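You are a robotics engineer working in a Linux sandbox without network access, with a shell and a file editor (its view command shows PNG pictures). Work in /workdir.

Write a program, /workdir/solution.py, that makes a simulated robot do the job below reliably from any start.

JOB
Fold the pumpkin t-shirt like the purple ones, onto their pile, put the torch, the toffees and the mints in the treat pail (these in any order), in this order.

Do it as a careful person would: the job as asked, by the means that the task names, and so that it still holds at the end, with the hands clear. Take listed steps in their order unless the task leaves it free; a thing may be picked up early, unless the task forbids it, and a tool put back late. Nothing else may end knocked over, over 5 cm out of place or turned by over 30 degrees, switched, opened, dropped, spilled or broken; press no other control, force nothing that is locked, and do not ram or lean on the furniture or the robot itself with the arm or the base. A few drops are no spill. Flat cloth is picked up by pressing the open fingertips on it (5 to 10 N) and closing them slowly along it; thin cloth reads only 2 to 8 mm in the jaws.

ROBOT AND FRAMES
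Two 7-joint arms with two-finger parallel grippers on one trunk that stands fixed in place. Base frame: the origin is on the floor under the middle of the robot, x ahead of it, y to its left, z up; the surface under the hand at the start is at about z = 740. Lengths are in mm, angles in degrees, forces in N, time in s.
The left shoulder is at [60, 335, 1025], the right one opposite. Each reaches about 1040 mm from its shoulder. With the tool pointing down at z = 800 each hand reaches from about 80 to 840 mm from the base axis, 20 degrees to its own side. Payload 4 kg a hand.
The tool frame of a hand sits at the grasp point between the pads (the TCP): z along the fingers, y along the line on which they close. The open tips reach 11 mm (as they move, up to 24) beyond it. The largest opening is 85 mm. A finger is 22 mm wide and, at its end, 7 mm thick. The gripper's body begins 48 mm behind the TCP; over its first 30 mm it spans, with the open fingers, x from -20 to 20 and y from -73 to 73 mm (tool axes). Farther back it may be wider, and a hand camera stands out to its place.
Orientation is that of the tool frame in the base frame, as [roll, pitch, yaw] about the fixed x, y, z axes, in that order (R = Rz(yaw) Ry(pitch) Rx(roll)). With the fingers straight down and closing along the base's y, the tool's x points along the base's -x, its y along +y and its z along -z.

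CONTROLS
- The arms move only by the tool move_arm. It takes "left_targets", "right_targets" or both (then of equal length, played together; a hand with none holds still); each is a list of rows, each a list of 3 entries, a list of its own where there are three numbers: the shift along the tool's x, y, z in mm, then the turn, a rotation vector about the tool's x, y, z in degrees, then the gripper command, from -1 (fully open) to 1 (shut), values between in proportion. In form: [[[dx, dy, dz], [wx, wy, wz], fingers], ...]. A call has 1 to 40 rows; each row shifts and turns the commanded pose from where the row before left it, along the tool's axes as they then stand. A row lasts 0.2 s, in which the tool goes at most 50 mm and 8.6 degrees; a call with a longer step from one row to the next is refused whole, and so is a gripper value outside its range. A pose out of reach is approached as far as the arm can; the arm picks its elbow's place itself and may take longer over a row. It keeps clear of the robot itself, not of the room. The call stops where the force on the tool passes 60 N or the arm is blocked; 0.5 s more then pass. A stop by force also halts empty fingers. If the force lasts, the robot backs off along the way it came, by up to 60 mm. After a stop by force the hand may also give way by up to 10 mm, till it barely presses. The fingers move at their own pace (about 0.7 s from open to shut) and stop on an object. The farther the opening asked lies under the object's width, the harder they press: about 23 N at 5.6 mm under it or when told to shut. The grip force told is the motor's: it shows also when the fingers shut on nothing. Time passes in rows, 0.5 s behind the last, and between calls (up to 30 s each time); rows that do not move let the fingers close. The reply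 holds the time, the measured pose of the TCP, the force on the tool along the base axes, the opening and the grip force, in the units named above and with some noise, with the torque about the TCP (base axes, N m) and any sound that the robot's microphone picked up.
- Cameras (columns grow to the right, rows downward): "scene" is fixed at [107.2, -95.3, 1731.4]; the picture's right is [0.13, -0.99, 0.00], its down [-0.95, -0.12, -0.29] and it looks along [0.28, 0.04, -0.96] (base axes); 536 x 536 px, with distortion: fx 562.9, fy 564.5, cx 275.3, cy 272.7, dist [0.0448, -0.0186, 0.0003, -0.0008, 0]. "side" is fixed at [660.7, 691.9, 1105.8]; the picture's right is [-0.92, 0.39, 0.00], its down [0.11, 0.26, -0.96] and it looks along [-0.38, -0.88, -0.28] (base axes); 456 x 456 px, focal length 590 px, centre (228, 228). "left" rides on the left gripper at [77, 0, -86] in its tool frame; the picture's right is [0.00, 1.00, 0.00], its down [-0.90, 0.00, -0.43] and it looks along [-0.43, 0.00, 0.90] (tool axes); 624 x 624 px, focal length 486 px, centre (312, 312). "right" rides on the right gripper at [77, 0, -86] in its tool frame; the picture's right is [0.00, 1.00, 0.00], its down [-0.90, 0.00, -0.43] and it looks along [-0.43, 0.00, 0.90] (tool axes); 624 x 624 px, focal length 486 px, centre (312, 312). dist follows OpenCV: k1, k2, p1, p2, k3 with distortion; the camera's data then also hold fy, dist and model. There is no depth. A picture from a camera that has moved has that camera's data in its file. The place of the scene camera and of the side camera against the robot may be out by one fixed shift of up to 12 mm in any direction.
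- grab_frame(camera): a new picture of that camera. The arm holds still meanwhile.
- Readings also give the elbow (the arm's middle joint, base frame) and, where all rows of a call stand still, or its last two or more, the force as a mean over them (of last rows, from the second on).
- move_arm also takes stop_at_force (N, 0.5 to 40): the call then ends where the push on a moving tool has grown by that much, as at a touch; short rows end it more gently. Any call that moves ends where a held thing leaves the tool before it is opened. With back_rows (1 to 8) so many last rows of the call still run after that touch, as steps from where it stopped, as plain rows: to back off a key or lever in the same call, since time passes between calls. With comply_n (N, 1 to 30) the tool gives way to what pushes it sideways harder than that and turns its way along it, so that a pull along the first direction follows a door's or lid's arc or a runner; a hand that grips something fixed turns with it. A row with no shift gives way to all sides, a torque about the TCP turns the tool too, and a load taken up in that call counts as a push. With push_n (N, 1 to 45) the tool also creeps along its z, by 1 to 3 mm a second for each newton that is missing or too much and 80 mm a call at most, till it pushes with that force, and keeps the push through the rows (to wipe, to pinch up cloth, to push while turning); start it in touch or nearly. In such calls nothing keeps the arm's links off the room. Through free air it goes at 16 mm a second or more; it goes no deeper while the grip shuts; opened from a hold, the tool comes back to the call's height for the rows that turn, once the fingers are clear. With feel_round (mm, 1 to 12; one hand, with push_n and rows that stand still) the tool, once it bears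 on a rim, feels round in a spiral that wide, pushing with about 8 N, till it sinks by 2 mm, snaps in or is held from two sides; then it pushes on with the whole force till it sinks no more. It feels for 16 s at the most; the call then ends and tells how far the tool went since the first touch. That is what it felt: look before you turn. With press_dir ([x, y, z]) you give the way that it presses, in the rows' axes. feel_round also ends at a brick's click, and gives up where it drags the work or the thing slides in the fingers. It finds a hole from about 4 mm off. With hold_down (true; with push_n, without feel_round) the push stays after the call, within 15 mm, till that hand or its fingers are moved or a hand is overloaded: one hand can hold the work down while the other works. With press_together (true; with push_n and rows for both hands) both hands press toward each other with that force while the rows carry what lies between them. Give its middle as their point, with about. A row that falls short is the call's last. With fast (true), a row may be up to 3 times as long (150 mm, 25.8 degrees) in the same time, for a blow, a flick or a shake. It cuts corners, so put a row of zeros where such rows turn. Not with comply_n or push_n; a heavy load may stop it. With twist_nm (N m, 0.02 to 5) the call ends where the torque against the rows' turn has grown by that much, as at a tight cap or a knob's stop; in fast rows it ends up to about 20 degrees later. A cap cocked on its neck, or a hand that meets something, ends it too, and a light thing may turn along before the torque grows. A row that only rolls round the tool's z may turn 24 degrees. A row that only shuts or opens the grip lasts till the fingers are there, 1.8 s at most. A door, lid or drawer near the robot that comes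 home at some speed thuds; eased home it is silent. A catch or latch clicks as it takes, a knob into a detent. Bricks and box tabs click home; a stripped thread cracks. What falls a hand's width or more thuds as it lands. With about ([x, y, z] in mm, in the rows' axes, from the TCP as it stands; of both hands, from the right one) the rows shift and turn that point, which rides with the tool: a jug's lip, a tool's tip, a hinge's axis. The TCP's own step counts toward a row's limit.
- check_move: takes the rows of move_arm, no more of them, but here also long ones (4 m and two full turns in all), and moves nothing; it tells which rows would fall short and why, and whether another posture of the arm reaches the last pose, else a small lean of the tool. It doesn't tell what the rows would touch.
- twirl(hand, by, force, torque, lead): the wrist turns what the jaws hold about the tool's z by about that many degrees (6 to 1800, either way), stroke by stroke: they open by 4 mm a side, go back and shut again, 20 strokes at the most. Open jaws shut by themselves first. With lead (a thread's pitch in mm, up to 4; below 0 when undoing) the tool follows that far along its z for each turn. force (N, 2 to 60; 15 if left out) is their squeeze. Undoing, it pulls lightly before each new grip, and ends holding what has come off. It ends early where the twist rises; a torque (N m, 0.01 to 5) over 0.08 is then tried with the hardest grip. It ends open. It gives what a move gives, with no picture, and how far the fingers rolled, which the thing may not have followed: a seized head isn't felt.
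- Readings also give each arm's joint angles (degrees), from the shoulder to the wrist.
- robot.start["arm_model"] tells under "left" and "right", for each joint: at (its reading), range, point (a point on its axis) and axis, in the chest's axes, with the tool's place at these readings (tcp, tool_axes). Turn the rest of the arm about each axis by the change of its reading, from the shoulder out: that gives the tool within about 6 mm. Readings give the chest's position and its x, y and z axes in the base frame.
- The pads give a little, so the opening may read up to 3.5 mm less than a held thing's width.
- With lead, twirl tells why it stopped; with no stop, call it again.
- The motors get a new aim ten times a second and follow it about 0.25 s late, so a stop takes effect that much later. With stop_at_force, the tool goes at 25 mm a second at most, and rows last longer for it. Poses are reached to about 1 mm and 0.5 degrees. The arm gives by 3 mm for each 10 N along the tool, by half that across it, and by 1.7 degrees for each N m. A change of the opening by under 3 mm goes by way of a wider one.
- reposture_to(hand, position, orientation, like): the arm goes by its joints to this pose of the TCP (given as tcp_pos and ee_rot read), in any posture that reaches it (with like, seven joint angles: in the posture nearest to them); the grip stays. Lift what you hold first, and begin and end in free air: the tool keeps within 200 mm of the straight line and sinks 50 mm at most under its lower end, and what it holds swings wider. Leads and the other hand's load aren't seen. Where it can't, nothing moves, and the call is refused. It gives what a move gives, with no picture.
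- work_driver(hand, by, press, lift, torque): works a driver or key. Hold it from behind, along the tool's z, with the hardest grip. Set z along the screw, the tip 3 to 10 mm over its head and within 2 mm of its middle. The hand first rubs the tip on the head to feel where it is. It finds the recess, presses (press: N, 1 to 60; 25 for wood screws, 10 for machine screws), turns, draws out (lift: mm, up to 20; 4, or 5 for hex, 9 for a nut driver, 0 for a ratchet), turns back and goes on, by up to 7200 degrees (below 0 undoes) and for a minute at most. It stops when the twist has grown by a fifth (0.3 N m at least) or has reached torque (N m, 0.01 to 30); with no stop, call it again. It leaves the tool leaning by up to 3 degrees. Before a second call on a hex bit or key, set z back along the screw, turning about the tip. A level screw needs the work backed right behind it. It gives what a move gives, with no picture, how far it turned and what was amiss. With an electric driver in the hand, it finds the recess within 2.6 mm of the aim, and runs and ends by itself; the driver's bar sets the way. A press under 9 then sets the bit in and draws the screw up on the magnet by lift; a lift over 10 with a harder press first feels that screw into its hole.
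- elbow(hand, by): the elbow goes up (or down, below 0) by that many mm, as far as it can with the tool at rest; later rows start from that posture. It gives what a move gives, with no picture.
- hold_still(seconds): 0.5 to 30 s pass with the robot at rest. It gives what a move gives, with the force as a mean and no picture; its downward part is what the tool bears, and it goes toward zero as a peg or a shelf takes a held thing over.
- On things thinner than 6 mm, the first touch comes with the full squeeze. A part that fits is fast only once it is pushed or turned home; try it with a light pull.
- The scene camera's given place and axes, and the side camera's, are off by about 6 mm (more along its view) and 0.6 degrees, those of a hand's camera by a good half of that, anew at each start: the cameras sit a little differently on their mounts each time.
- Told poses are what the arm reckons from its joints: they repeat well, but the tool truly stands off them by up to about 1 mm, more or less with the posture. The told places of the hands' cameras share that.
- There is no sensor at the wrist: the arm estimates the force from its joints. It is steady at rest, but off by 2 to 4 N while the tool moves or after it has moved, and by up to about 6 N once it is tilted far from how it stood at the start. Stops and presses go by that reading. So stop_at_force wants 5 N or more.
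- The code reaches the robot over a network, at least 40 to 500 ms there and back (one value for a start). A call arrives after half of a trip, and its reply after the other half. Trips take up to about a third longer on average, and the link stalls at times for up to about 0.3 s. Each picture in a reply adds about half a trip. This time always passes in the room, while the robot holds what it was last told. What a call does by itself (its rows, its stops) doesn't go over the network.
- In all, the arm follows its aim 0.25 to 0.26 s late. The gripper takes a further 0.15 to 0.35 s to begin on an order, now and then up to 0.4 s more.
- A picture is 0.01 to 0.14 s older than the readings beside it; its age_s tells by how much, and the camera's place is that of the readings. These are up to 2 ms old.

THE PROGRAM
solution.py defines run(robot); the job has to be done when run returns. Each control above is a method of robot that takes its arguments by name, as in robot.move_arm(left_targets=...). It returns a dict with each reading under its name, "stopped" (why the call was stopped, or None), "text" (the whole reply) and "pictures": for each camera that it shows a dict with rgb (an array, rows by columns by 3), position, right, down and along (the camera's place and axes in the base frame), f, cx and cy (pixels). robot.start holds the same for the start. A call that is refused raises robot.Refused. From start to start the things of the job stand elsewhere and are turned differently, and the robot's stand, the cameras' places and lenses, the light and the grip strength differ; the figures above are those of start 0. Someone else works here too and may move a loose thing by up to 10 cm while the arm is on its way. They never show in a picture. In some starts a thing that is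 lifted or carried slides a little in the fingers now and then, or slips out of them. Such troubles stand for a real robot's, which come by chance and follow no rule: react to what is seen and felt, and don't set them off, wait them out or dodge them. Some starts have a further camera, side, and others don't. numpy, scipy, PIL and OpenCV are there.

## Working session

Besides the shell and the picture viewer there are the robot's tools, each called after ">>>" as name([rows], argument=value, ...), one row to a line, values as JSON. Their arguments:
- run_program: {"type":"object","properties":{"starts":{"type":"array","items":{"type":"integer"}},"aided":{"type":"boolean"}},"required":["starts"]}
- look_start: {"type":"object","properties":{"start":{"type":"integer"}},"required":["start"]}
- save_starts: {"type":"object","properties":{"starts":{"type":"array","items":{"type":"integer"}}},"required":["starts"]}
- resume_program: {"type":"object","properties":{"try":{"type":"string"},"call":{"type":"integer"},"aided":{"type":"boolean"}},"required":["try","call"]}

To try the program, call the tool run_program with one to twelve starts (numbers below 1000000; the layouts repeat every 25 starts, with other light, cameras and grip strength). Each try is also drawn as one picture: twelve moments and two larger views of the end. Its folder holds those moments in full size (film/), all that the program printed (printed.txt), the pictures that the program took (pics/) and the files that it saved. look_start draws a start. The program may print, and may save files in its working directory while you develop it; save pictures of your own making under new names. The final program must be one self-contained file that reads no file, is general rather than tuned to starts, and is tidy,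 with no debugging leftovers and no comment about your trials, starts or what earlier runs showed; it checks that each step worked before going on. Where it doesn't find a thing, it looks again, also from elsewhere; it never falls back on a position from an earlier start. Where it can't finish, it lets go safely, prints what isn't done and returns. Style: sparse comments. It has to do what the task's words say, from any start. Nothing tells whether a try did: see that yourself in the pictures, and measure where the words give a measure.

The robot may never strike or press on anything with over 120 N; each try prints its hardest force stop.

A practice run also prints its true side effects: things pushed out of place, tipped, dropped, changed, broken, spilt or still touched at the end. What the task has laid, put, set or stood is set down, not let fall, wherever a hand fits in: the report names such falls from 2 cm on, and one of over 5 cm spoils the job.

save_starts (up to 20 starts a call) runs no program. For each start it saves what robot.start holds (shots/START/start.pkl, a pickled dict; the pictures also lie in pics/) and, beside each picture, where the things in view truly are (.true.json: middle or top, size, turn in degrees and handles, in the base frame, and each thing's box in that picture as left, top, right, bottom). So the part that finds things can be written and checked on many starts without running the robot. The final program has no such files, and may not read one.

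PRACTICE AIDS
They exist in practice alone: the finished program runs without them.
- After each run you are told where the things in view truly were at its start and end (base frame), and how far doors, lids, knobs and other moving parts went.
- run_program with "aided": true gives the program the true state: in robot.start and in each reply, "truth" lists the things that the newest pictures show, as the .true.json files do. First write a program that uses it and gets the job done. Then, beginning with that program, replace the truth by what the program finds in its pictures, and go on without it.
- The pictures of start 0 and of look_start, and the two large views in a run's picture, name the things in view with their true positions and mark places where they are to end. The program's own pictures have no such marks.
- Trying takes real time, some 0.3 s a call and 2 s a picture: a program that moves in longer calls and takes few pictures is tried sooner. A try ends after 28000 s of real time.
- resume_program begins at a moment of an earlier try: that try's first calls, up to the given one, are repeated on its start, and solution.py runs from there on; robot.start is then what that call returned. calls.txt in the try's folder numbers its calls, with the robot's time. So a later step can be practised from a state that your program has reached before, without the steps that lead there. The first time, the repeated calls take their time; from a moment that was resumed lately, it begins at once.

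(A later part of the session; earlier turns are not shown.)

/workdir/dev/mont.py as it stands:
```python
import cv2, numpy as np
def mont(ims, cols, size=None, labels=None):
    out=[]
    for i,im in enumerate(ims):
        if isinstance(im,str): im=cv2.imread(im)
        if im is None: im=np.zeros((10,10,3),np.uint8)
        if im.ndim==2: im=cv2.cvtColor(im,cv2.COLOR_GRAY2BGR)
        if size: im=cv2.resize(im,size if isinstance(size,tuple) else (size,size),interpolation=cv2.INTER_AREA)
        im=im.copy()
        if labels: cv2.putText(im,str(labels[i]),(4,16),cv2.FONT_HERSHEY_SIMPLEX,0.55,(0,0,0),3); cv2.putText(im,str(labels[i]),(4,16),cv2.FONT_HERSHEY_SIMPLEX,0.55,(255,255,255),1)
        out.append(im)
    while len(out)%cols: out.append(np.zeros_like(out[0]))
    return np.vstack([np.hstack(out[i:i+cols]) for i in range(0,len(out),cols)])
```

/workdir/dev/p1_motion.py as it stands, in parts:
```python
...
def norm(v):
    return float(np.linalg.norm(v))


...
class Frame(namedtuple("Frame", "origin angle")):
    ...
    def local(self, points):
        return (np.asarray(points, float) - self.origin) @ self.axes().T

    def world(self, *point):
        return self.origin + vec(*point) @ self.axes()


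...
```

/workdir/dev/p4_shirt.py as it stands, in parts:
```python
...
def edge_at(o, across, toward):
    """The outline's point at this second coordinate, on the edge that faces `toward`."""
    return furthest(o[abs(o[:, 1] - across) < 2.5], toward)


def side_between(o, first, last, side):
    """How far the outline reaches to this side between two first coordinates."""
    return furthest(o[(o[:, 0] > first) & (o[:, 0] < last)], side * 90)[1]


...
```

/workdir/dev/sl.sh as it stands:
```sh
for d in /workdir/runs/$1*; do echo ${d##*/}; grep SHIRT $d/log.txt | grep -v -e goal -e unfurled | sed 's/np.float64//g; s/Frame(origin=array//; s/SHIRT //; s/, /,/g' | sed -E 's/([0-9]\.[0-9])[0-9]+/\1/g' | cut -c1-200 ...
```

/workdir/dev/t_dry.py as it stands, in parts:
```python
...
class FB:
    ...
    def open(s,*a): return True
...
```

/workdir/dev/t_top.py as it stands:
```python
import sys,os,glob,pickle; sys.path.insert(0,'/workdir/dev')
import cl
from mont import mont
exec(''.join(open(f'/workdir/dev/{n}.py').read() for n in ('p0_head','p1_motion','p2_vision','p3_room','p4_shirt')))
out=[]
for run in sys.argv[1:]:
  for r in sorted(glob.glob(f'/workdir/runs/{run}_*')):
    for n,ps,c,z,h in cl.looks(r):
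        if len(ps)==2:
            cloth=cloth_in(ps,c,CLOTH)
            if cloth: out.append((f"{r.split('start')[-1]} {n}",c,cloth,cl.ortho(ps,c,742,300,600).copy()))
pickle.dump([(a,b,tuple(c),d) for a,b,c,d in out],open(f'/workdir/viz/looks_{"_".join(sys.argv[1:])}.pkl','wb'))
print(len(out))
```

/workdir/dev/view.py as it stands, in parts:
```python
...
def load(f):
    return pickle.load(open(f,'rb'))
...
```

>>> run_program(starts=[1356,1370,1381,1395,1406,1420,1431,1445,1456,1470,1481,1495], aided=true)

```text
start 1356: the program ran to its end; ended at 147 s after 69 calls; force stops 0; side effects: none; picture: runs/025_start1356/film.png
truly, at the start (base frame, mm): pumpkin t-shirt middle [561.0, 68.0, 775.0], its own corners (two of the hem, then the upper outer ends) [[521.0, 46.0, 743.0], [561.0, 55.0, 741.0], [630.0, 18.0, 741.0], [505.0, 156.0, 741.0]], the middle of its top edge [605.0, 101.0, 747.0], 21% lying open; torch middle [564.0, 581.0, 782.0], turned 26.0 degrees; treat pail top [722.0, 448.0, 744.0], turned -107.0 degrees; toffees middle [520.0, 297.0, 755.0], turned -96.0 degrees; mints middle [473.0, 512.0, 752.0], turned -8.0 degrees
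truly, at the end (base frame, mm): pumpkin t-shirt middle [556.0, 80.0, 743.0], its own corners (two of the hem, then the upper outer ends) [[786.0, 219.0, 754.0], [771.0, -84.0, 746.0], [421.0, -150.0, 748.0], [461.0, 327.0, 746.0]], the middle of its top edge [355.0, 92.0, 742.0], 99% lying open; torch middle [564.0, 581.0, 782.0], turned 26.0 degrees; treat pail top [722.0, 448.0, 744.0], turned -107.0 degrees; toffees middle [524.0, 385.0, 755.0], turned -100.0 degrees; mints middle [473.0, 512.0, 752.0], turned -8.0 degrees; folded t-shirt middle [555.0, -334.0, 771.0], turned -89.0 degrees; folded t-shirt middle [565.0, -330.0, 750.0], turned -91.0 degrees; treat pail middle [722.0, 448.0, 790.0], turned -107.0 degrees

start 1370: the program ran to its end; ended at 157 s after 71 calls; force stops 0; side effects: none; picture: runs/025_start1370/film.png
truly, at the start (base frame, mm): pumpkin t-shirt middle [486.0, -110.0, 775.0], its own corners (two of the hem, then the upper outer ends) [[442.0, -121.0, 743.0], [483.0, -122.0, 741.0], [541.0, -176.0, 741.0], [454.0, -11.0, 741.0]], the middle of its top edge [538.0, -89.0, 746.0], 20% lying open; torch middle [511.0, 321.0, 782.0], turned 6.0 degrees; treat pail top [700.0, 324.0, 744.0], turned -126.0 degrees; toffees middle [376.0, 207.0, 755.0], turned -98.0 degrees; mints middle [481.0, 400.0, 752.0], turned 78.0 degrees; treat pail middle [700.0, 324.0, 790.0], turned -126.0 degrees
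truly, at the end (base frame, mm): pumpkin t-shirt middle [561.0, -51.0, 743.0], its own corners (two of the hem, then the upper outer ends) [[776.0, 111.0, 760.0], [769.0, -187.0, 758.0], [452.0, -292.0, 745.0], [441.0, 187.0, 748.0]], the middle of its top edge [359.0, -55.0, 742.0], 100% lying open; torch middle [511.0, 321.0, 782.0], turned 6.0 degrees; treat pail top [700.0, 324.0, 744.0], turned -126.0 degrees; toffees middle [435.0, 271.0, 755.0], turned -102.0 degrees; mints middle [481.0, 400.0, 752.0], turned 78.0 degrees; folded t-shirt middle [505.0, -434.0, 771.0], turned -89.0 degrees; folded t-shirt middle [515.0, -430.0, 750.0], turned -91.0 degrees; treat pail middle [700.0, 324.0, 790.0], turned -126.0 degrees

start 1381: the program ran to its end; ended at 191 s after 89 calls; force stops 1, the hardest at 60 N; side effects: none; picture: runs/025_start1381/film.png
truly, at the start (base frame, mm): pumpkin t-shirt middle [561.0, 68.0, 775.0], its own corners (two of the hem, then the upper outer ends) [[521.0, 46.0, 743.0], [561.0, 55.0, 741.0], [630.0, 18.0, 741.0], [505.0, 156.0, 741.0]], the middle of its top edge [605.0, 101.0, 747.0], 21% lying open; torch middle [564.0, 581.0, 782.0], turned 26.0 degrees; treat pail top [722.0, 448.0, 744.0], turned -107.0 degrees; toffees middle [520.0, 297.0, 755.0], turned -96.0 degrees; mints middle [473.0, 512.0, 752.0], turned -8.0 degrees
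truly, at the end (base frame, mm): pumpkin t-shirt middle [544.0, 78.0, 745.0], its own corners (two of the hem, then the upper outer ends) [[771.0, 210.0, 752.0], [720.0, -59.0, 760.0], [430.0, -136.0, 743.0], [417.0, 261.0, 755.0]], the middle of its top edge [371.0, 96.0, 742.0], 87% lying open; torch middle [564.0, 581.0, 782.0], turned 26.0 degrees; treat pail top [722.0, 448.0, 744.0], turned -107.0 degrees; toffees middle [540.0, 383.0, 755.0], turned -101.0 degrees; mints middle [473.0, 512.0, 752.0], turned -8.0 degrees; folded t-shirt middle [555.0, -334.0, 771.0], turned -89.0 degrees; folded t-shirt middle [565.0, -330.0, 750.0], turned -91.0 degrees; treat pail middle [722.0, 448.0, 790.0], turned -107.0 degrees

start 1395: the program ran to its end; ended at 179 s after 87 calls; force stops 0; side effects: none; picture: runs/025_start1395/film.png
truly, at the start (base frame, mm): pumpkin t-shirt middle [486.0, -110.0, 775.0], its own corners (two of the hem, then the upper outer ends) [[442.0, -121.0, 743.0], [483.0, -123.0, 741.0], [541.0, -176.0, 741.0], [454.0, -11.0, 741.0]], the middle of its top edge [537.0, -89.0, 746.0], 20% lying open; torch middle [511.0, 321.0, 782.0], turned 6.0 degrees; treat pail top [701.0, 324.0, 744.0], turned -126.0 degrees; toffees middle [376.0, 207.0, 755.0], turned -98.0 degrees; mints middle [481.0, 400.0, 752.0], turned 78.0 degrees
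truly, at the end (base frame, mm): pumpkin t-shirt middle [548.0, -27.0, 744.0], its own corners (two of the hem, then the upper outer ends) [[761.0, 130.0, 759.0], [747.0, -177.0, 761.0], [442.0, -260.0, 746.0], [444.0, 167.0, 741.0]], the middle of its top edge [351.0, -19.0, 742.0], 97% lying open; torch middle [511.0, 321.0, 782.0], turned 6.0 degrees; treat pail top [701.0, 324.0, 744.0], turned -126.0 degrees; toffees middle [404.0, 473.0, 755.0], turned -100.0 degrees; mints middle [481.0, 400.0, 752.0], turned 78.0 degrees; folded t-shirt middle [505.0, -435.0, 771.0], turned -89.0 degrees; folded t-shirt middle [515.0, -431.0, 750.0], turned -91.0 degrees; treat pail middle [701.0, 324.0, 790.0], turned -126.0 degrees

start 1406: the program ran to its end; ended at 170 s after 72 calls; force stops 0; side effects: none; picture: runs/025_start1406/film.png
truly, at the start (base frame, mm): pumpkin t-shirt middle [561.0, 68.0, 775.0], its own corners (two of the hem, then the upper outer ends) [[521.0, 46.0, 743.0], [561.0, 54.0, 741.0], [630.0, 17.0, 741.0], [505.0, 155.0, 741.0]], the middle of its top edge [605.0, 101.0, 747.0], 21% lying open; torch middle [564.0, 580.0, 782.0], turned 26.0 degrees; treat pail top [722.0, 448.0, 744.0], turned -107.0 degrees; toffees middle [520.0, 297.0, 755.0], turned -96.0 degrees; mints middle [474.0, 512.0, 752.0], turned -8.0 degrees; treat pail middle [722.0, 448.0, 790.0], turned -107.0 degrees
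truly, at the end (base frame, mm): pumpkin t-shirt middle [545.0, 61.0, 743.0], its own corners (two of the hem, then the upper outer ends) [[764.0, 218.0, 749.0], [766.0, -74.0, 748.0], [444.0, -177.0, 750.0], [423.0, 288.0, 748.0]], the middle of its top edge [350.0, 53.0, 742.0], 97% lying open; torch middle [564.0, 580.0, 782.0], turned 26.0 degrees; treat pail top [722.0, 448.0, 744.0], turned -107.0 degrees; toffees middle [555.0, 381.0, 755.0], turned -94.0 degrees; mints middle [474.0, 512.0, 752.0], turned -8.0 degrees; folded t-shirt middle [555.0, -335.0, 771.0], turned -89.0 degrees; folded t-shirt middle [565.0, -331.0, 750.0], turned -91.0 degrees; treat pail middle [722.0, 448.0, 790.0], turned -107.0 degrees

start 1420: the program ran to its end; ended at 234 s after 108 calls; force stops 0; side effects: tee pile was pushed out of place; picture: runs/025_start1420/film.png
truly, at the start (base frame, mm): pumpkin t-shirt middle [486.0, -110.0, 775.0], its own corners (two of the hem, then the upper outer ends) [[442.0, -121.0, 743.0], [483.0, -122.0, 741.0], [541.0, -176.0, 741.0], [454.0, -11.0, 741.0]], the middle of its top edge [538.0, -89.0, 746.0], 20% lying open; torch middle [511.0, 321.0, 782.0], turned 6.0 degrees; treat pail top [700.0, 324.0, 744.0], turned -126.0 degrees; toffees middle [376.0, 207.0, 755.0], turned -98.0 degrees; mints middle [481.0, 400.0, 752.0], turned 78.0 degrees; treat pail middle [700.0, 324.0, 790.0], turned -126.0 degrees
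truly, at the end (base frame, mm): pumpkin t-shirt middle [553.0, -172.0, 759.0], its own corners (two of the hem, then the upper outer ends) [[583.0, -95.0, 752.0], [698.0, -136.0, 772.0], [411.0, -258.0, 765.0], [576.0, -204.0, 741.0]], the middle of its top edge [414.0, -138.0, 742.0], 30% lying open; torch middle [511.0, 321.0, 782.0], turned 6.0 degrees; treat pail top [700.0, 324.0, 744.0], turned -126.0 degrees; toffees middle [407.0, 481.0, 755.0], turned -99.0 degrees; mints middle [481.0, 400.0, 752.0], turned 78.0 degrees; treat pail middle [700.0, 324.0, 790.0], turned -126.0 degrees; folded t-shirt middle [517.0, -500.0, 750.0], turned -105.0 degrees; folded t-shirt middle [503.0, -524.0, 771.0], turned -111.0 degrees

start 1431: the program ran to its end; ended at 223 s after 106 calls; force stops 0; side effects: none; picture: runs/025_start1431/film.png
truly, at the start (base frame, mm): pumpkin t-shirt middle [561.0, 68.0, 775.0], its own corners (two of the hem, then the upper outer ends) [[521.0, 46.0, 743.0], [561.0, 54.0, 741.0], [630.0, 17.0, 741.0], [505.0, 155.0, 741.0]], the middle of its top edge [605.0, 101.0, 747.0], 21% lying open; torch middle [564.0, 580.0, 782.0], turned 26.0 degrees; treat pail top [722.0, 448.0, 744.0], turned -107.0 degrees; toffees middle [520.0, 297.0, 755.0], turned -96.0 degrees; mints middle [474.0, 512.0, 752.0], turned -8.0 degrees; treat pail middle [722.0, 448.0, 790.0], turned -107.0 degrees
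truly, at the end (base frame, mm): pumpkin t-shirt middle [564.0, -40.0, 748.0], its own corners (two of the hem, then the upper outer ends) [[424.0, 151.0, 742.0], [489.0, 26.0, 742.0], [488.0, -200.0, 741.0], [744.0, 92.0, 744.0]], the middle of its top edge [698.0, -165.0, 742.0], 66% lying open; torch middle [564.0, 580.0, 782.0], turned 26.0 degrees; treat pail top [722.0, 448.0, 744.0], turned -107.0 degrees; toffees middle [553.0, 374.0, 755.0], turned -100.0 degrees; mints middle [474.0, 512.0, 752.0], turned -8.0 degrees; folded t-shirt middle [555.0, -335.0, 771.0], turned -89.0 degrees; folded t-shirt middle [565.0, -331.0, 750.0], turned -91.0 degrees; treat pail middle [722.0, 448.0, 790.0], turned -107.0 degrees

start 1445: the program ran to its end; ended at 219 s after 96 calls; force stops 0; side effects: none; picture: runs/025_start1445/film.png
truly, at the start (base frame, mm): pumpkin t-shirt middle [486.0, -110.0, 775.0], its own corners (two of the hem, then the upper outer ends) [[442.0, -121.0, 743.0], [483.0, -122.0, 741.0], [541.0, -176.0, 741.0], [454.0, -11.0, 741.0]], the middle of its top edge [538.0, -89.0, 746.0], 20% lying open; torch middle [511.0, 321.0, 782.0], turned 6.0 degrees; treat pail top [700.0, 324.0, 744.0], turned -126.0 degrees; toffees middle [376.0, 207.0, 755.0], turned -98.0 degrees; mints middle [481.0, 400.0, 752.0], turned 78.0 degrees; treat pail middle [700.0, 324.0, 790.0], turned -126.0 degrees
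truly, at the end (base frame, mm): pumpkin t-shirt middle [515.0, 60.0, 746.0], its own corners (two of the hem, then the upper outer ends) [[773.0, 124.0, 754.0], [657.0, -163.0, 755.0], [371.0, -107.0, 750.0], [463.0, 185.0, 746.0]], the middle of its top edge [359.0, 131.0, 743.0], 81% lying open; torch middle [511.0, 321.0, 782.0], turned 6.0 degrees; treat pail top [700.0, 324.0, 744.0], turned -126.0 degrees; toffees middle [407.0, 478.0, 755.0], turned -99.0 degrees; mints middle [481.0, 400.0, 752.0], turned 78.0 degrees; folded t-shirt middle [505.0, -434.0, 771.0], turned -89.0 degrees; folded t-shirt middle [515.0, -430.0, 750.0], turned -91.0 degrees; treat pail middle [700.0, 324.0, 790.0], turned -126.0 degrees

start 1456: the program ran to its end; ended at 186 s after 86 calls; force stops 0; side effects: none; picture: runs/025_start1456/film.png
truly, at the start (base frame, mm): pumpkin t-shirt middle [561.0, 68.0, 775.0], its own corners (two of the hem, then the upper outer ends) [[521.0, 46.0, 743.0], [561.0, 54.0, 741.0], [630.0, 17.0, 741.0], [505.0, 155.0, 741.0]], the middle of its top edge [605.0, 101.0, 747.0], 21% lying open; torch middle [564.0, 580.0, 782.0], turned 26.0 degrees; treat pail top [722.0, 448.0, 744.0], turned -107.0 degrees; toffees middle [520.0, 297.0, 755.0], turned -96.0 degrees; mints middle [474.0, 512.0, 752.0], turned -8.0 degrees
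truly, at the end (base frame, mm): pumpkin t-shirt middle [484.0, 121.0, 744.0], its own corners (two of the hem, then the upper outer ends) [[733.0, 234.0, 747.0], [676.0, -74.0, 747.0], [364.0, -11.0, 757.0], [373.0, 302.0, 754.0]], the middle of its top edge [300.0, 157.0, 728.0], 91% lying open; torch middle [564.0, 580.0, 782.0], turned 26.0 degrees; treat pail top [722.0, 448.0, 744.0], turned -107.0 degrees; toffees middle [498.0, 375.0, 755.0], turned -101.0 degrees; mints middle [474.0, 512.0, 752.0], turned -8.0 degrees; folded t-shirt middle [555.0, -335.0, 771.0], turned -89.0 degrees; folded t-shirt middle [565.0, -331.0, 750.0], turned -91.0 degrees; treat pail middle [722.0, 448.0, 790.0], turned -107.0 degrees

start 1470: the program ran to its end; ended at 173 s after 87 calls; force stops 0; side effects: none; picture: runs/025_start1470/film.png
truly, at the start (base frame, mm): pumpkin t-shirt middle [486.0, -110.0, 775.0], its own corners (two of the hem, then the upper outer ends) [[442.0, -121.0, 743.0], [483.0, -122.0, 741.0], [541.0, -176.0, 741.0], [454.0, -11.0, 741.0]], the middle of its top edge [538.0, -89.0, 746.0], 20% lying open; torch middle [511.0, 321.0, 782.0], turned 6.0 degrees; treat pail top [700.0, 324.0, 744.0], turned -126.0 degrees; toffees middle [376.0, 207.0, 755.0], turned -98.0 degrees; mints middle [481.0, 400.0, 752.0], turned 78.0 degrees; treat pail middle [700.0, 324.0, 790.0], turned -126.0 degrees
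truly, at the end (base frame, mm): pumpkin t-shirt middle [523.0, -140.0, 746.0], its own corners (two of the hem, then the upper outer ends) [[648.0, 95.0, 742.0], [730.0, -154.0, 742.0], [470.0, -309.0, 752.0], [328.0, 15.0, 748.0]], the middle of its top edge [376.0, -224.0, 742.0], 83% lying open; torch middle [511.0, 321.0, 782.0], turned 6.0 degrees; treat pail top [700.0, 324.0, 744.0], turned -126.0 degrees; toffees middle [435.0, 279.0, 755.0], turned -100.0 degrees; mints middle [481.0, 400.0, 752.0], turned 78.0 degrees; folded t-shirt middle [522.0, -481.0, 771.0], turned -88.0 degrees; treat pail middle [700.0, 324.0, 790.0], turned -126.0 degrees; folded t-shirt middle [531.0, -475.0, 750.0], turned -91.0 degrees

start 1481: the program ran to its end; ended at 163 s after 67 calls; force stops 0; side effects: none; picture: runs/025_start1481/film.png
truly, at the start (base frame, mm): pumpkin t-shirt middle [561.0, 68.0, 775.0], its own corners (two of the hem, then the upper outer ends) [[521.0, 46.0, 743.0], [561.0, 55.0, 741.0], [630.0, 18.0, 741.0], [505.0, 156.0, 741.0]], the middle of its top edge [605.0, 101.0, 747.0], 21% lying open; torch middle [564.0, 581.0, 782.0], turned 26.0 degrees; treat pail top [722.0, 448.0, 744.0], turned -107.0 degrees; toffees middle [520.0, 297.0, 755.0], turned -96.0 degrees; mints middle [473.0, 512.0, 752.0], turned -8.0 degrees
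truly, at the end (base frame, mm): pumpkin t-shirt middle [528.0, 55.0, 744.0], its own corners (two of the hem, then the upper outer ends) [[733.0, 233.0, 743.0], [753.0, -72.0, 752.0], [467.0, -177.0, 747.0], [422.0, 248.0, 744.0]], the middle of its top edge [345.0, 34.0, 742.0], 94% lying open; torch middle [564.0, 581.0, 782.0], turned 26.0 degrees; treat pail top [722.0, 448.0, 744.0], turned -107.0 degrees; toffees middle [540.0, 381.0, 755.0], turned -101.0 degrees; mints middle [473.0, 512.0, 752.0], turned -8.0 degrees; folded t-shirt middle [555.0, -334.0, 771.0], turned -89.0 degrees; folded t-shirt middle [565.0, -330.0, 750.0], turned -91.0 degrees; treat pail middle [722.0, 448.0, 790.0], turned -107.0 degrees

start 1495: the program ran to its end; ended at 166 s after 86 calls; force stops 0; side effects: none; picture: runs/025_start1495/film.png
truly, at the start (base frame, mm): pumpkin t-shirt middle [486.0, -110.0, 775.0], its own corners (two of the hem, then the upper outer ends) [[442.0, -121.0, 743.0], [483.0, -123.0, 741.0], [541.0, -176.0, 741.0], [454.0, -11.0, 741.0]], the middle of its top edge [537.0, -89.0, 746.0], 20% lying open; torch middle [511.0, 321.0, 782.0], turned 6.0 degrees; treat pail top [701.0, 324.0, 744.0], turned -126.0 degrees; toffees middle [376.0, 207.0, 755.0], turned -98.0 degrees; mints middle [481.0, 400.0, 752.0], turned 78.0 degrees
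truly, at the end (base frame, mm): pumpkin t-shirt middle [514.0, -149.0, 745.0], its own corners (two of the hem, then the upper outer ends) [[685.0, 53.0, 751.0], [759.0, -233.0, 747.0], [499.0, -277.0, 748.0], [350.0, 47.0, 753.0]], the middle of its top edge [374.0, -194.0, 763.0], 85% lying open; torch middle [511.0, 321.0, 782.0], turned 6.0 degrees; treat pail top [701.0, 324.0, 744.0], turned -126.0 degrees; toffees middle [406.0, 481.0, 755.0], turned -100.0 degrees; mints middle [481.0, 400.0, 752.0], turned 78.0 degrees; folded t-shirt middle [511.0, -448.0, 771.0], turned -85.0 degrees; treat pail middle [701.0, 324.0, 790.0], turned -126.0 degrees; folded t-shirt middle [523.0, -441.0, 750.0], turned -88.0 degrees
```

```bash
cd /workdir; python3 dev/cl.py 025 150 all; sh dev/sl.sh 025; grep "STOP" runs/025*/log.txt | grep -v -e "take" -e "lower" | cut -c1-330
```

```text
025_start1356
V0 hem [343.  94.] a-3.1 m6.2 A139 p0 L446 W186,-238 [[107,185,182,148,154,154],[-144,-235,-214,-162,-162,-159]]
V0 hem [342.  94.] a-3.8 m1.1 A149 p0 L446 W245,-245 [[143,238,223,161,160,160],[-153,-245,-218,-164,-163,-160]]
025_start1370
V0 hem [351. -88.] a6.0 m6.4 A138 p0 L441 W199,-200 [[160,198,183,162,156,155],[-160,-195,-172,-160,-161,-160]]
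V0 hem [347. -53.] a1.3 m3.9 A149 p0 L445 W245,-247 [[150,241,219,159,158,156],[-157,-245,-221,-163,-163,-164]]
025_start1381
V1 hem [348.  53.] a1.8 m3.4 A138 p0 L441 W205,-240 [[142,202,174,154,152,151],[-148,-237,-217,-162,-163,-163]]
V1 hem [364.  22.] a6.8 m4.7 A138 p0 L447 W214,-184 [[153,212,182,156,153,151],[-155,-180,-183,-159,-163,-157]]
V1 drawn [354. 102.] a-4.0 m4.1 A130 p0 L420 W196,-237 [[183,179,141,140,144,146],[-140,-237,-206,-167,-171,-145]]
025_start1395
V1 hem [342. -61.] a1.8 m3.1 A141 p0 L447 W240,-204 [[153,236,218,156,149,145],[-133,-178,-203,-156,-160,-159]]
V1 hem [348. -51.] a-1.0 m1.9 A148 p0 L451 W202,-249 [[159,193,201,162,163,163],[-151,-233,-225,-164,-162,-159]]
V1 drawn [340. -15.] a-1.8 m1.0 A146 p0 L443 W197,-251 [[162,188,197,162,163,162],[-156,-238,-227,-166,-164,-160]]
025_start1406
V2 hem [352.  43.] a3.1 m4.9 A140 p0 L451 W190,-237 [[127,189,185,148,149,143],[-150,-237,-215,-160,-161,-160]]
V2 sho [340.  55.] a2.4 m1.3 A146 p0 L440 W236,-241 [[163,235,208,158,158,153],[-172,-241,-212,-161,-164,-164]]
025_start1420
V2 hem [346. -67.] a2.9 m4.4 A143 p0 L443 W203,-243 [[165,196,173,157,154,151],[-158,-243,-214,-160,-162,-163]]
V2 sho [ 394. -244.] a17.7 m72.7 A44 p0 L382 W96,-68 [[94,85,77,59,74],[-44,-28,-36,-55,-67]]
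V2 drawn [ 442. -296.] a32.1 m67.8 A45 p0 L355 W78,-105 [[67,72,62,76,76],[-104,-85,-49,-60,-58]]
V2 drawn [ 369. -190.] a8.1 m63.1 A44 p0 L345 W88,-106 [[87,86,71,70,66],[-94,-106,-41,-57,-62]]
025_start1431
V3 hem [435. -76.] a38.3 m11.9 A82 p258 L378 W177,-210 [[13,117,172,150,102],[-121,-210,-189,-123,-41]]
V3 sho [ 382. -113.] a37.7 m47.6 A90 p977 L469 W250,-140 [[26,32,165,229,148,70],[-75,-106,-125,-131,-123,-63]]
V3 drawn [ 411. -140.] a36.8 m19.1 A97 p2121 L432 W263,-174 [[25,70,262,231,138,59],[-120,-150,-169,-144,-114,-24]]
V3 drawn [ 433. -191.] a30.6 m18.6 A99 p1973 L415 W297,-152 [[39,256,295,249,135,107],[-96,-124,-144,-132,-83,53]]
025_start1445
V3 hem [340. -50.] a0.3 m4.0 A137 p0 L443 W193,-201 [[162,188,169,153,153,150],[-134,-199,-192,-157,-160,-161]]
V3 sho [334. -46.] a-1.1 m3.0 A139 p0 L438 W198,-226 [[150,174,195,156,160,159],[-156,-202,-206,-156,-162,-164]]
V3 drawn [346.  -3.] a-4.9 m4.7 A123 p0 L405 W174,-228 [[170,172,159,160,158,156],[-94,-206,-204,-153,-157,-153]]
V3 drawn [ 373. -111.] a52.4 m30.3 A121 p23 L436 W203,-258 [[62,105,160,197,203,-67],[-41,-149,-256,-242,-218,-183]]
025_start1456
V4 sho [324.  32.] a7.4 m4.8 A149 p0 L450 W243,-239 [[155,241,216,161,162,159],[-156,-213,-223,-166,-167,-167]]
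V4 drawn [311.  87.] a-4.1 m9.8 A142 p0 L486 W157,-277 [[127,119,83,103,135,100],[-194,-250,-277,-256,-218,-179]]
V4 drawn [282. 161.] a-10.6 m4.0 A137 p0 L441 W199,-177 [[155,192,167,161,161,160],[-157,-177,-172,-167,-168,-165]]
025_start1470
V4 sho [ 354. -107.] a12.7 m11.9 A125 p0 L420 W225,-230 [[131,216,181,141,140,137],[-176,-215,-201,-159,-143,-134]]
V4 drawn [ 356. -140.] a19.1 m7.9 A119 p5 L400 W228,-221 [[118,228,143,145,144,80],[-203,-217,-170,-161,-149,-37]]
V4 drawn [326. -81.] a5.3 m29.6 A126 p2 L428 W146,-306 [[109,85,78,103,134,24],[-212,-268,-299,-243,-194,-138]]
025_start1481
V5 sho [338.  42.] a5.2 m9.0 A133 p6 L431 W205,-198 [[172,202,195,157,157,157],[-166,-189,-198,-153,-159,-160]]
V5 drawn [327.  33.] a6.3 m3.3 A142 p0 L430 W238,-238 [[180,221,217,164,161,156],[-159,-231,-212,-159,-160,-158]]
025_start1495
V5 sho [336. -61.] a2.6 m9.3 A133 p0 L418 W243,-210 [[189,239,198,156,155,152],[-154,-183,-200,-161,-163,-160]]
V5 drawn [ 331. -103.] a6.4 m8.6 A131 p0 L420 W249,-190 [[164,249,214,159,157,152],[-146,-175,-189,-162,-160,-156]]
V5 drawn [324. -73.] a-1.9 m6.3 A129 p0 L442 W147,-266 [[126,112,83,104,130,16],[-216,-256,-266,-264,-197,-163]]
runs/025_start1381/log.txt:#61 [136.9 641s] pinch<lay_by_hem SHORT l:[389,203,746] y-85 l[4,-25] F[2.1,0.5,3.7] g2.8 j[-38,52,-51,131,63,14,26] r:[376,-91,745] y85 l[2,25] F[-1.5,0.1,3.1] g2.8 j[-9,45,-37,130,54,2,15] !! stopped in row 8 (right hand): the force on the tool passed its limit at 60 N (the readings are from after th
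runs/025_start1420/log.txt:#52 [116.7 498s] lay_by_shoulders SHORT l:[654,70,1014] y-103 l[27,-22] F[1.3,0.5,-2.6] g0.0 j[-18,39,-63,86,42,43,52] r:[662,-183,1011] y103 l[25,22] F[2.7,-0.8,0.0] g2.3 j[-35,42,-69,86,36,46,68] !! stopped in row 11 (left hand): the held thing left the tool; the commanded pose is now the measured on
runs/025_start1420/log.txt:#77 [166.7 800s] draw_sleeves SHORT l:[381,-72,761] y18 l[0,0] F[2.5,0.7,-0.7] g0.0 j[41,47,-18,91,18,45,-84] r:[510,-352,767] y18 l[0,0] F[1.3,-2.0,0.6] g2.0 j[-24,44,-32,104,34,42,-9] !! stopped in row 6 (left hand): the held thing left the tool; the commanded pose is now the measured one STOP stoppe
runs/025_start1420/log.txt:#102 [224.5 1120s] draw_sleeves SHORT l:[373,-135,759] y32 l[0,0] F[0.5,-0.7,-1.1] g1.7 j[35,58,-42,80,42,58,-117] r:[582,-432,766] y31 l[0,0] F[0.4,-2.1,0.1] g0.0 j[-31,52,-36,86,36,54,15] !! stopped in row 7 (right hand): the held thing left the tool; the commanded pose is now the measured one STOP s
```

View /workdir/viz/m.png

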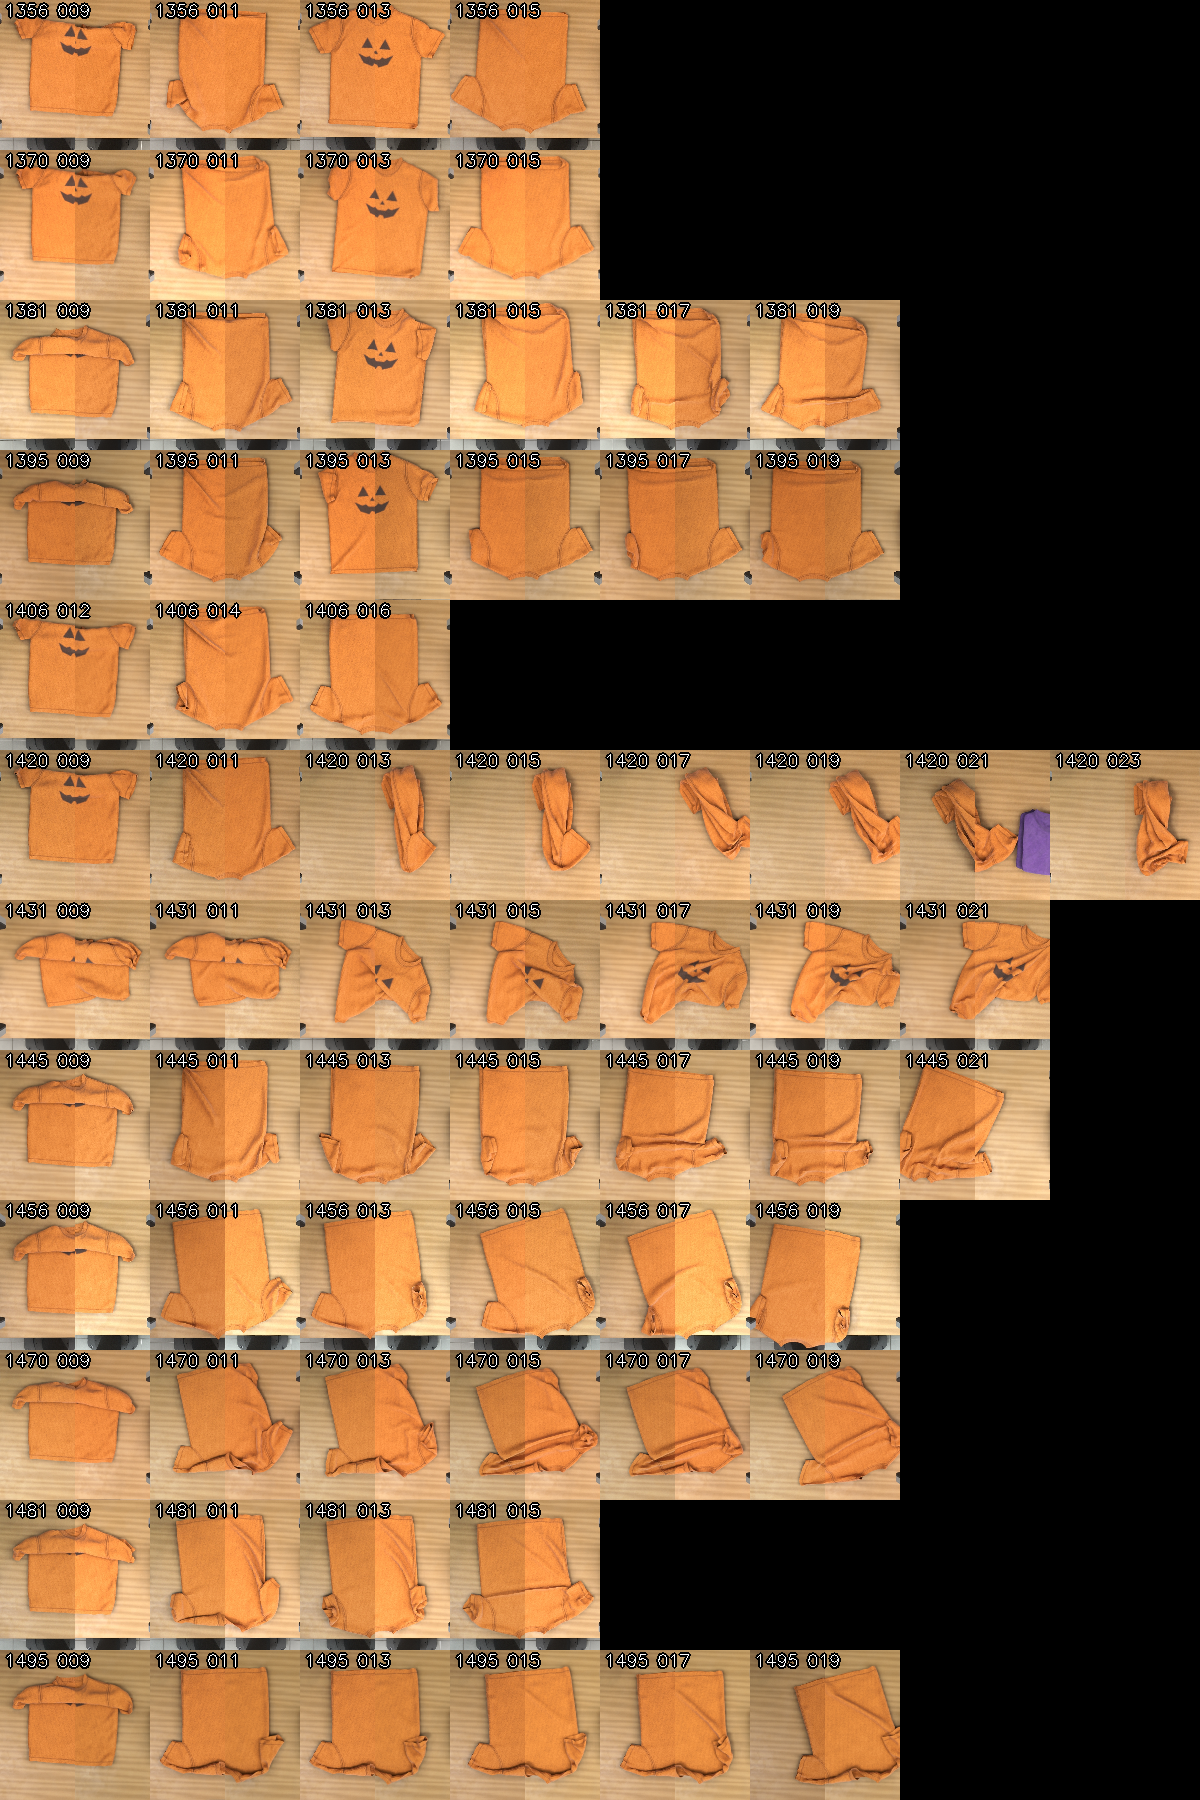

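```bash
cd /workdir; python3 dev/t_top.py 025; cat > dev/t_z.py <<'EOF'
import sys,pickle,cv2,numpy as np,glob,re; sys.path.insert(0,'/workdir/dev')
from mont import mont
exec(''.join(open(f'/workdir/dev/{n}.py').read() for n in ('p0_head','p1_motion','p2_vision','p3_room','p4_shirt')))
L=pickle.load(open('/workdir/viz/looks_024.pkl','rb'))+pickle.load(open('/workdir/viz/looks_025.pkl','rb'))
ims,labs=[],[]
for st,k in (('1338',0),('1431',0),('1356',0),('1370',0),('1406',0),('1356',1),('1406',1),('1356',3),('1370',3)):
    n,c,cl,im=[x for x in L if x[0].startswith(st)][k]
    px=lambda p:tuple(np.round([300-(p[1]-c[1]),300-(p[0]-c[0])]).astype(int).tolist())
    if k==0:
        f=Frame(c,180); o=f.local(cl[0]); end=o[:,0].max()
        sp=[f.world(edge_at(o, side_between(o, end - 75, end, side) - side * 12, 0) - (6, 0)) for side in (1,-1)]
        for p in sp: cv2.circle(im,px(p),4,(255,0,0),-1)
        n+=f' span {norm(sp[0]-sp[1]):.0f}'
    ims.append(im[30:570,30:570]); labs.append(n)
cv2.imwrite('/workdir/viz/m.png',mont(ims,3,480,labs))
EOF
python3 dev/t_z.py; for s in 1356 1370 1431 1420; do grep -e "pinch<lay" -e "pinch<unf" runs/025_start$s/log.txt | grep -v -e travel -e open -e release | sed -E 's/ y-?[0-9]+ l\[[^]]*\]//g; s/ j\[[^]]*\]//g' | cut -c1-150; echo; done
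```

```text
67
#31 [66.2 117s] pinch<unfurl l:[491,145,745] F[-2.8,-0.1,9.8] g3.2 r:[653,6,743] F[0.6,1.3,7.8] g2.4 
#41 [88.0 291s] pinch<lay_by_hem l:[428,213,746] F[0.8,2.3,10.3] g2.7 r:[420,-77,745] F[-1.6,-2.8,11.9] g1.6 
#51 [109.4 459s] pinch<lay_by_hem l:[786,216,746] F[-4.1,2.5,8.1] g2.4 r:[771,-81,745] F[-1.2,-1.1,7.0] g2.4 
#61 [129.9 646s] pinch<lay_by_hem l:[378,216,746] F[1.3,3.0,11.0] g1.9 r:[360,-82,746] F[1.2,-2.4,11.5] g1.6 

#31 [70.8 127s] pinch<unfurl l:[439,-20,745] F[-1.1,-1.5,8.3] g5.6 r:[562,-190,743] F[0.3,3.0,8.5] g3.2 
#41 [94.8 303s] pinch<lay_by_hem l:[425,94,746] F[2.9,0.1,9.6] g2.0 r:[415,-189,744] F[-1.9,0.4,10.1] g0.0 
#43 [99.5 361s] pinch<lay_by_hem r:[420,-189,745] F[1.7,2.2,10.6] g2.0 
#53 [121.3 530s] pinch<lay_by_hem l:[767,100,746] F[-2.4,0.4,7.0] g2.0 r:[770,-192,747] F[-0.4,2.3,8.5] g2.4 
#63 [140.2 692s] pinch<lay_by_hem l:[383,92,746] F[2.7,1.3,13.2] g3.2 r:[369,-204,746] F[1.4,0.0,14.4] g3.2 

#31 [66.1 117s] pinch<unfurl l:[487,140,745] F[1.9,-3.8,8.5] g3.2 r:[649,2,743] F[-0.2,1.1,8.2] g2.5 
#41 [91.2 366s] pinch<lay_by_hem l:[463,162,745] F[4.2,-1.5,8.5] g2.9 r:[471,-128,745] F[-0.1,-2.5,10.2] g0.0 
#43 [95.7 414s] pinch<lay_by_hem r:[471,-128,744] F[-2.1,-1.6,13.1] g0.0 
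#45 [100.6 464s] pinch<lay_by_hem r:[469,-127,744] F[-6.0,-2.0,17.6] g0.0 
#54 [116.4 582s] pinch<lay_by_shoulders l:[447,92,746] F[2.0,-2.0,10.1] g2.1 r:[566,-135,746] F[2.7,-1.9,8.7] g0.0 
#56 [121.7 640s] pinch<lay_by_shoulders r:[568,-135,746] F[3.3,-0.6,11.8] g2.1 

#31 [70.7 120s] pinch<unfurl l:[437,-20,746] F[-1.0,-1.1,6.7] g5.0 r:[561,-191,742] F[0.0,0.1,8.6] g2.3 
#41 [92.3 287s] pinch<lay_by_hem l:[431,106,746] F[3.2,-0.9,7.9] g2.0 r:[415,-186,745] F[3.7,-0.5,9.6] g2.0 
#51 [113.8 454s] pinch<lay_by_shoulders l:[385,60,746] F[2.1,-1.0,8.7] g1.3 r:[400,-192,746] F[4.6,-1.4,13.7] g2.3 
```

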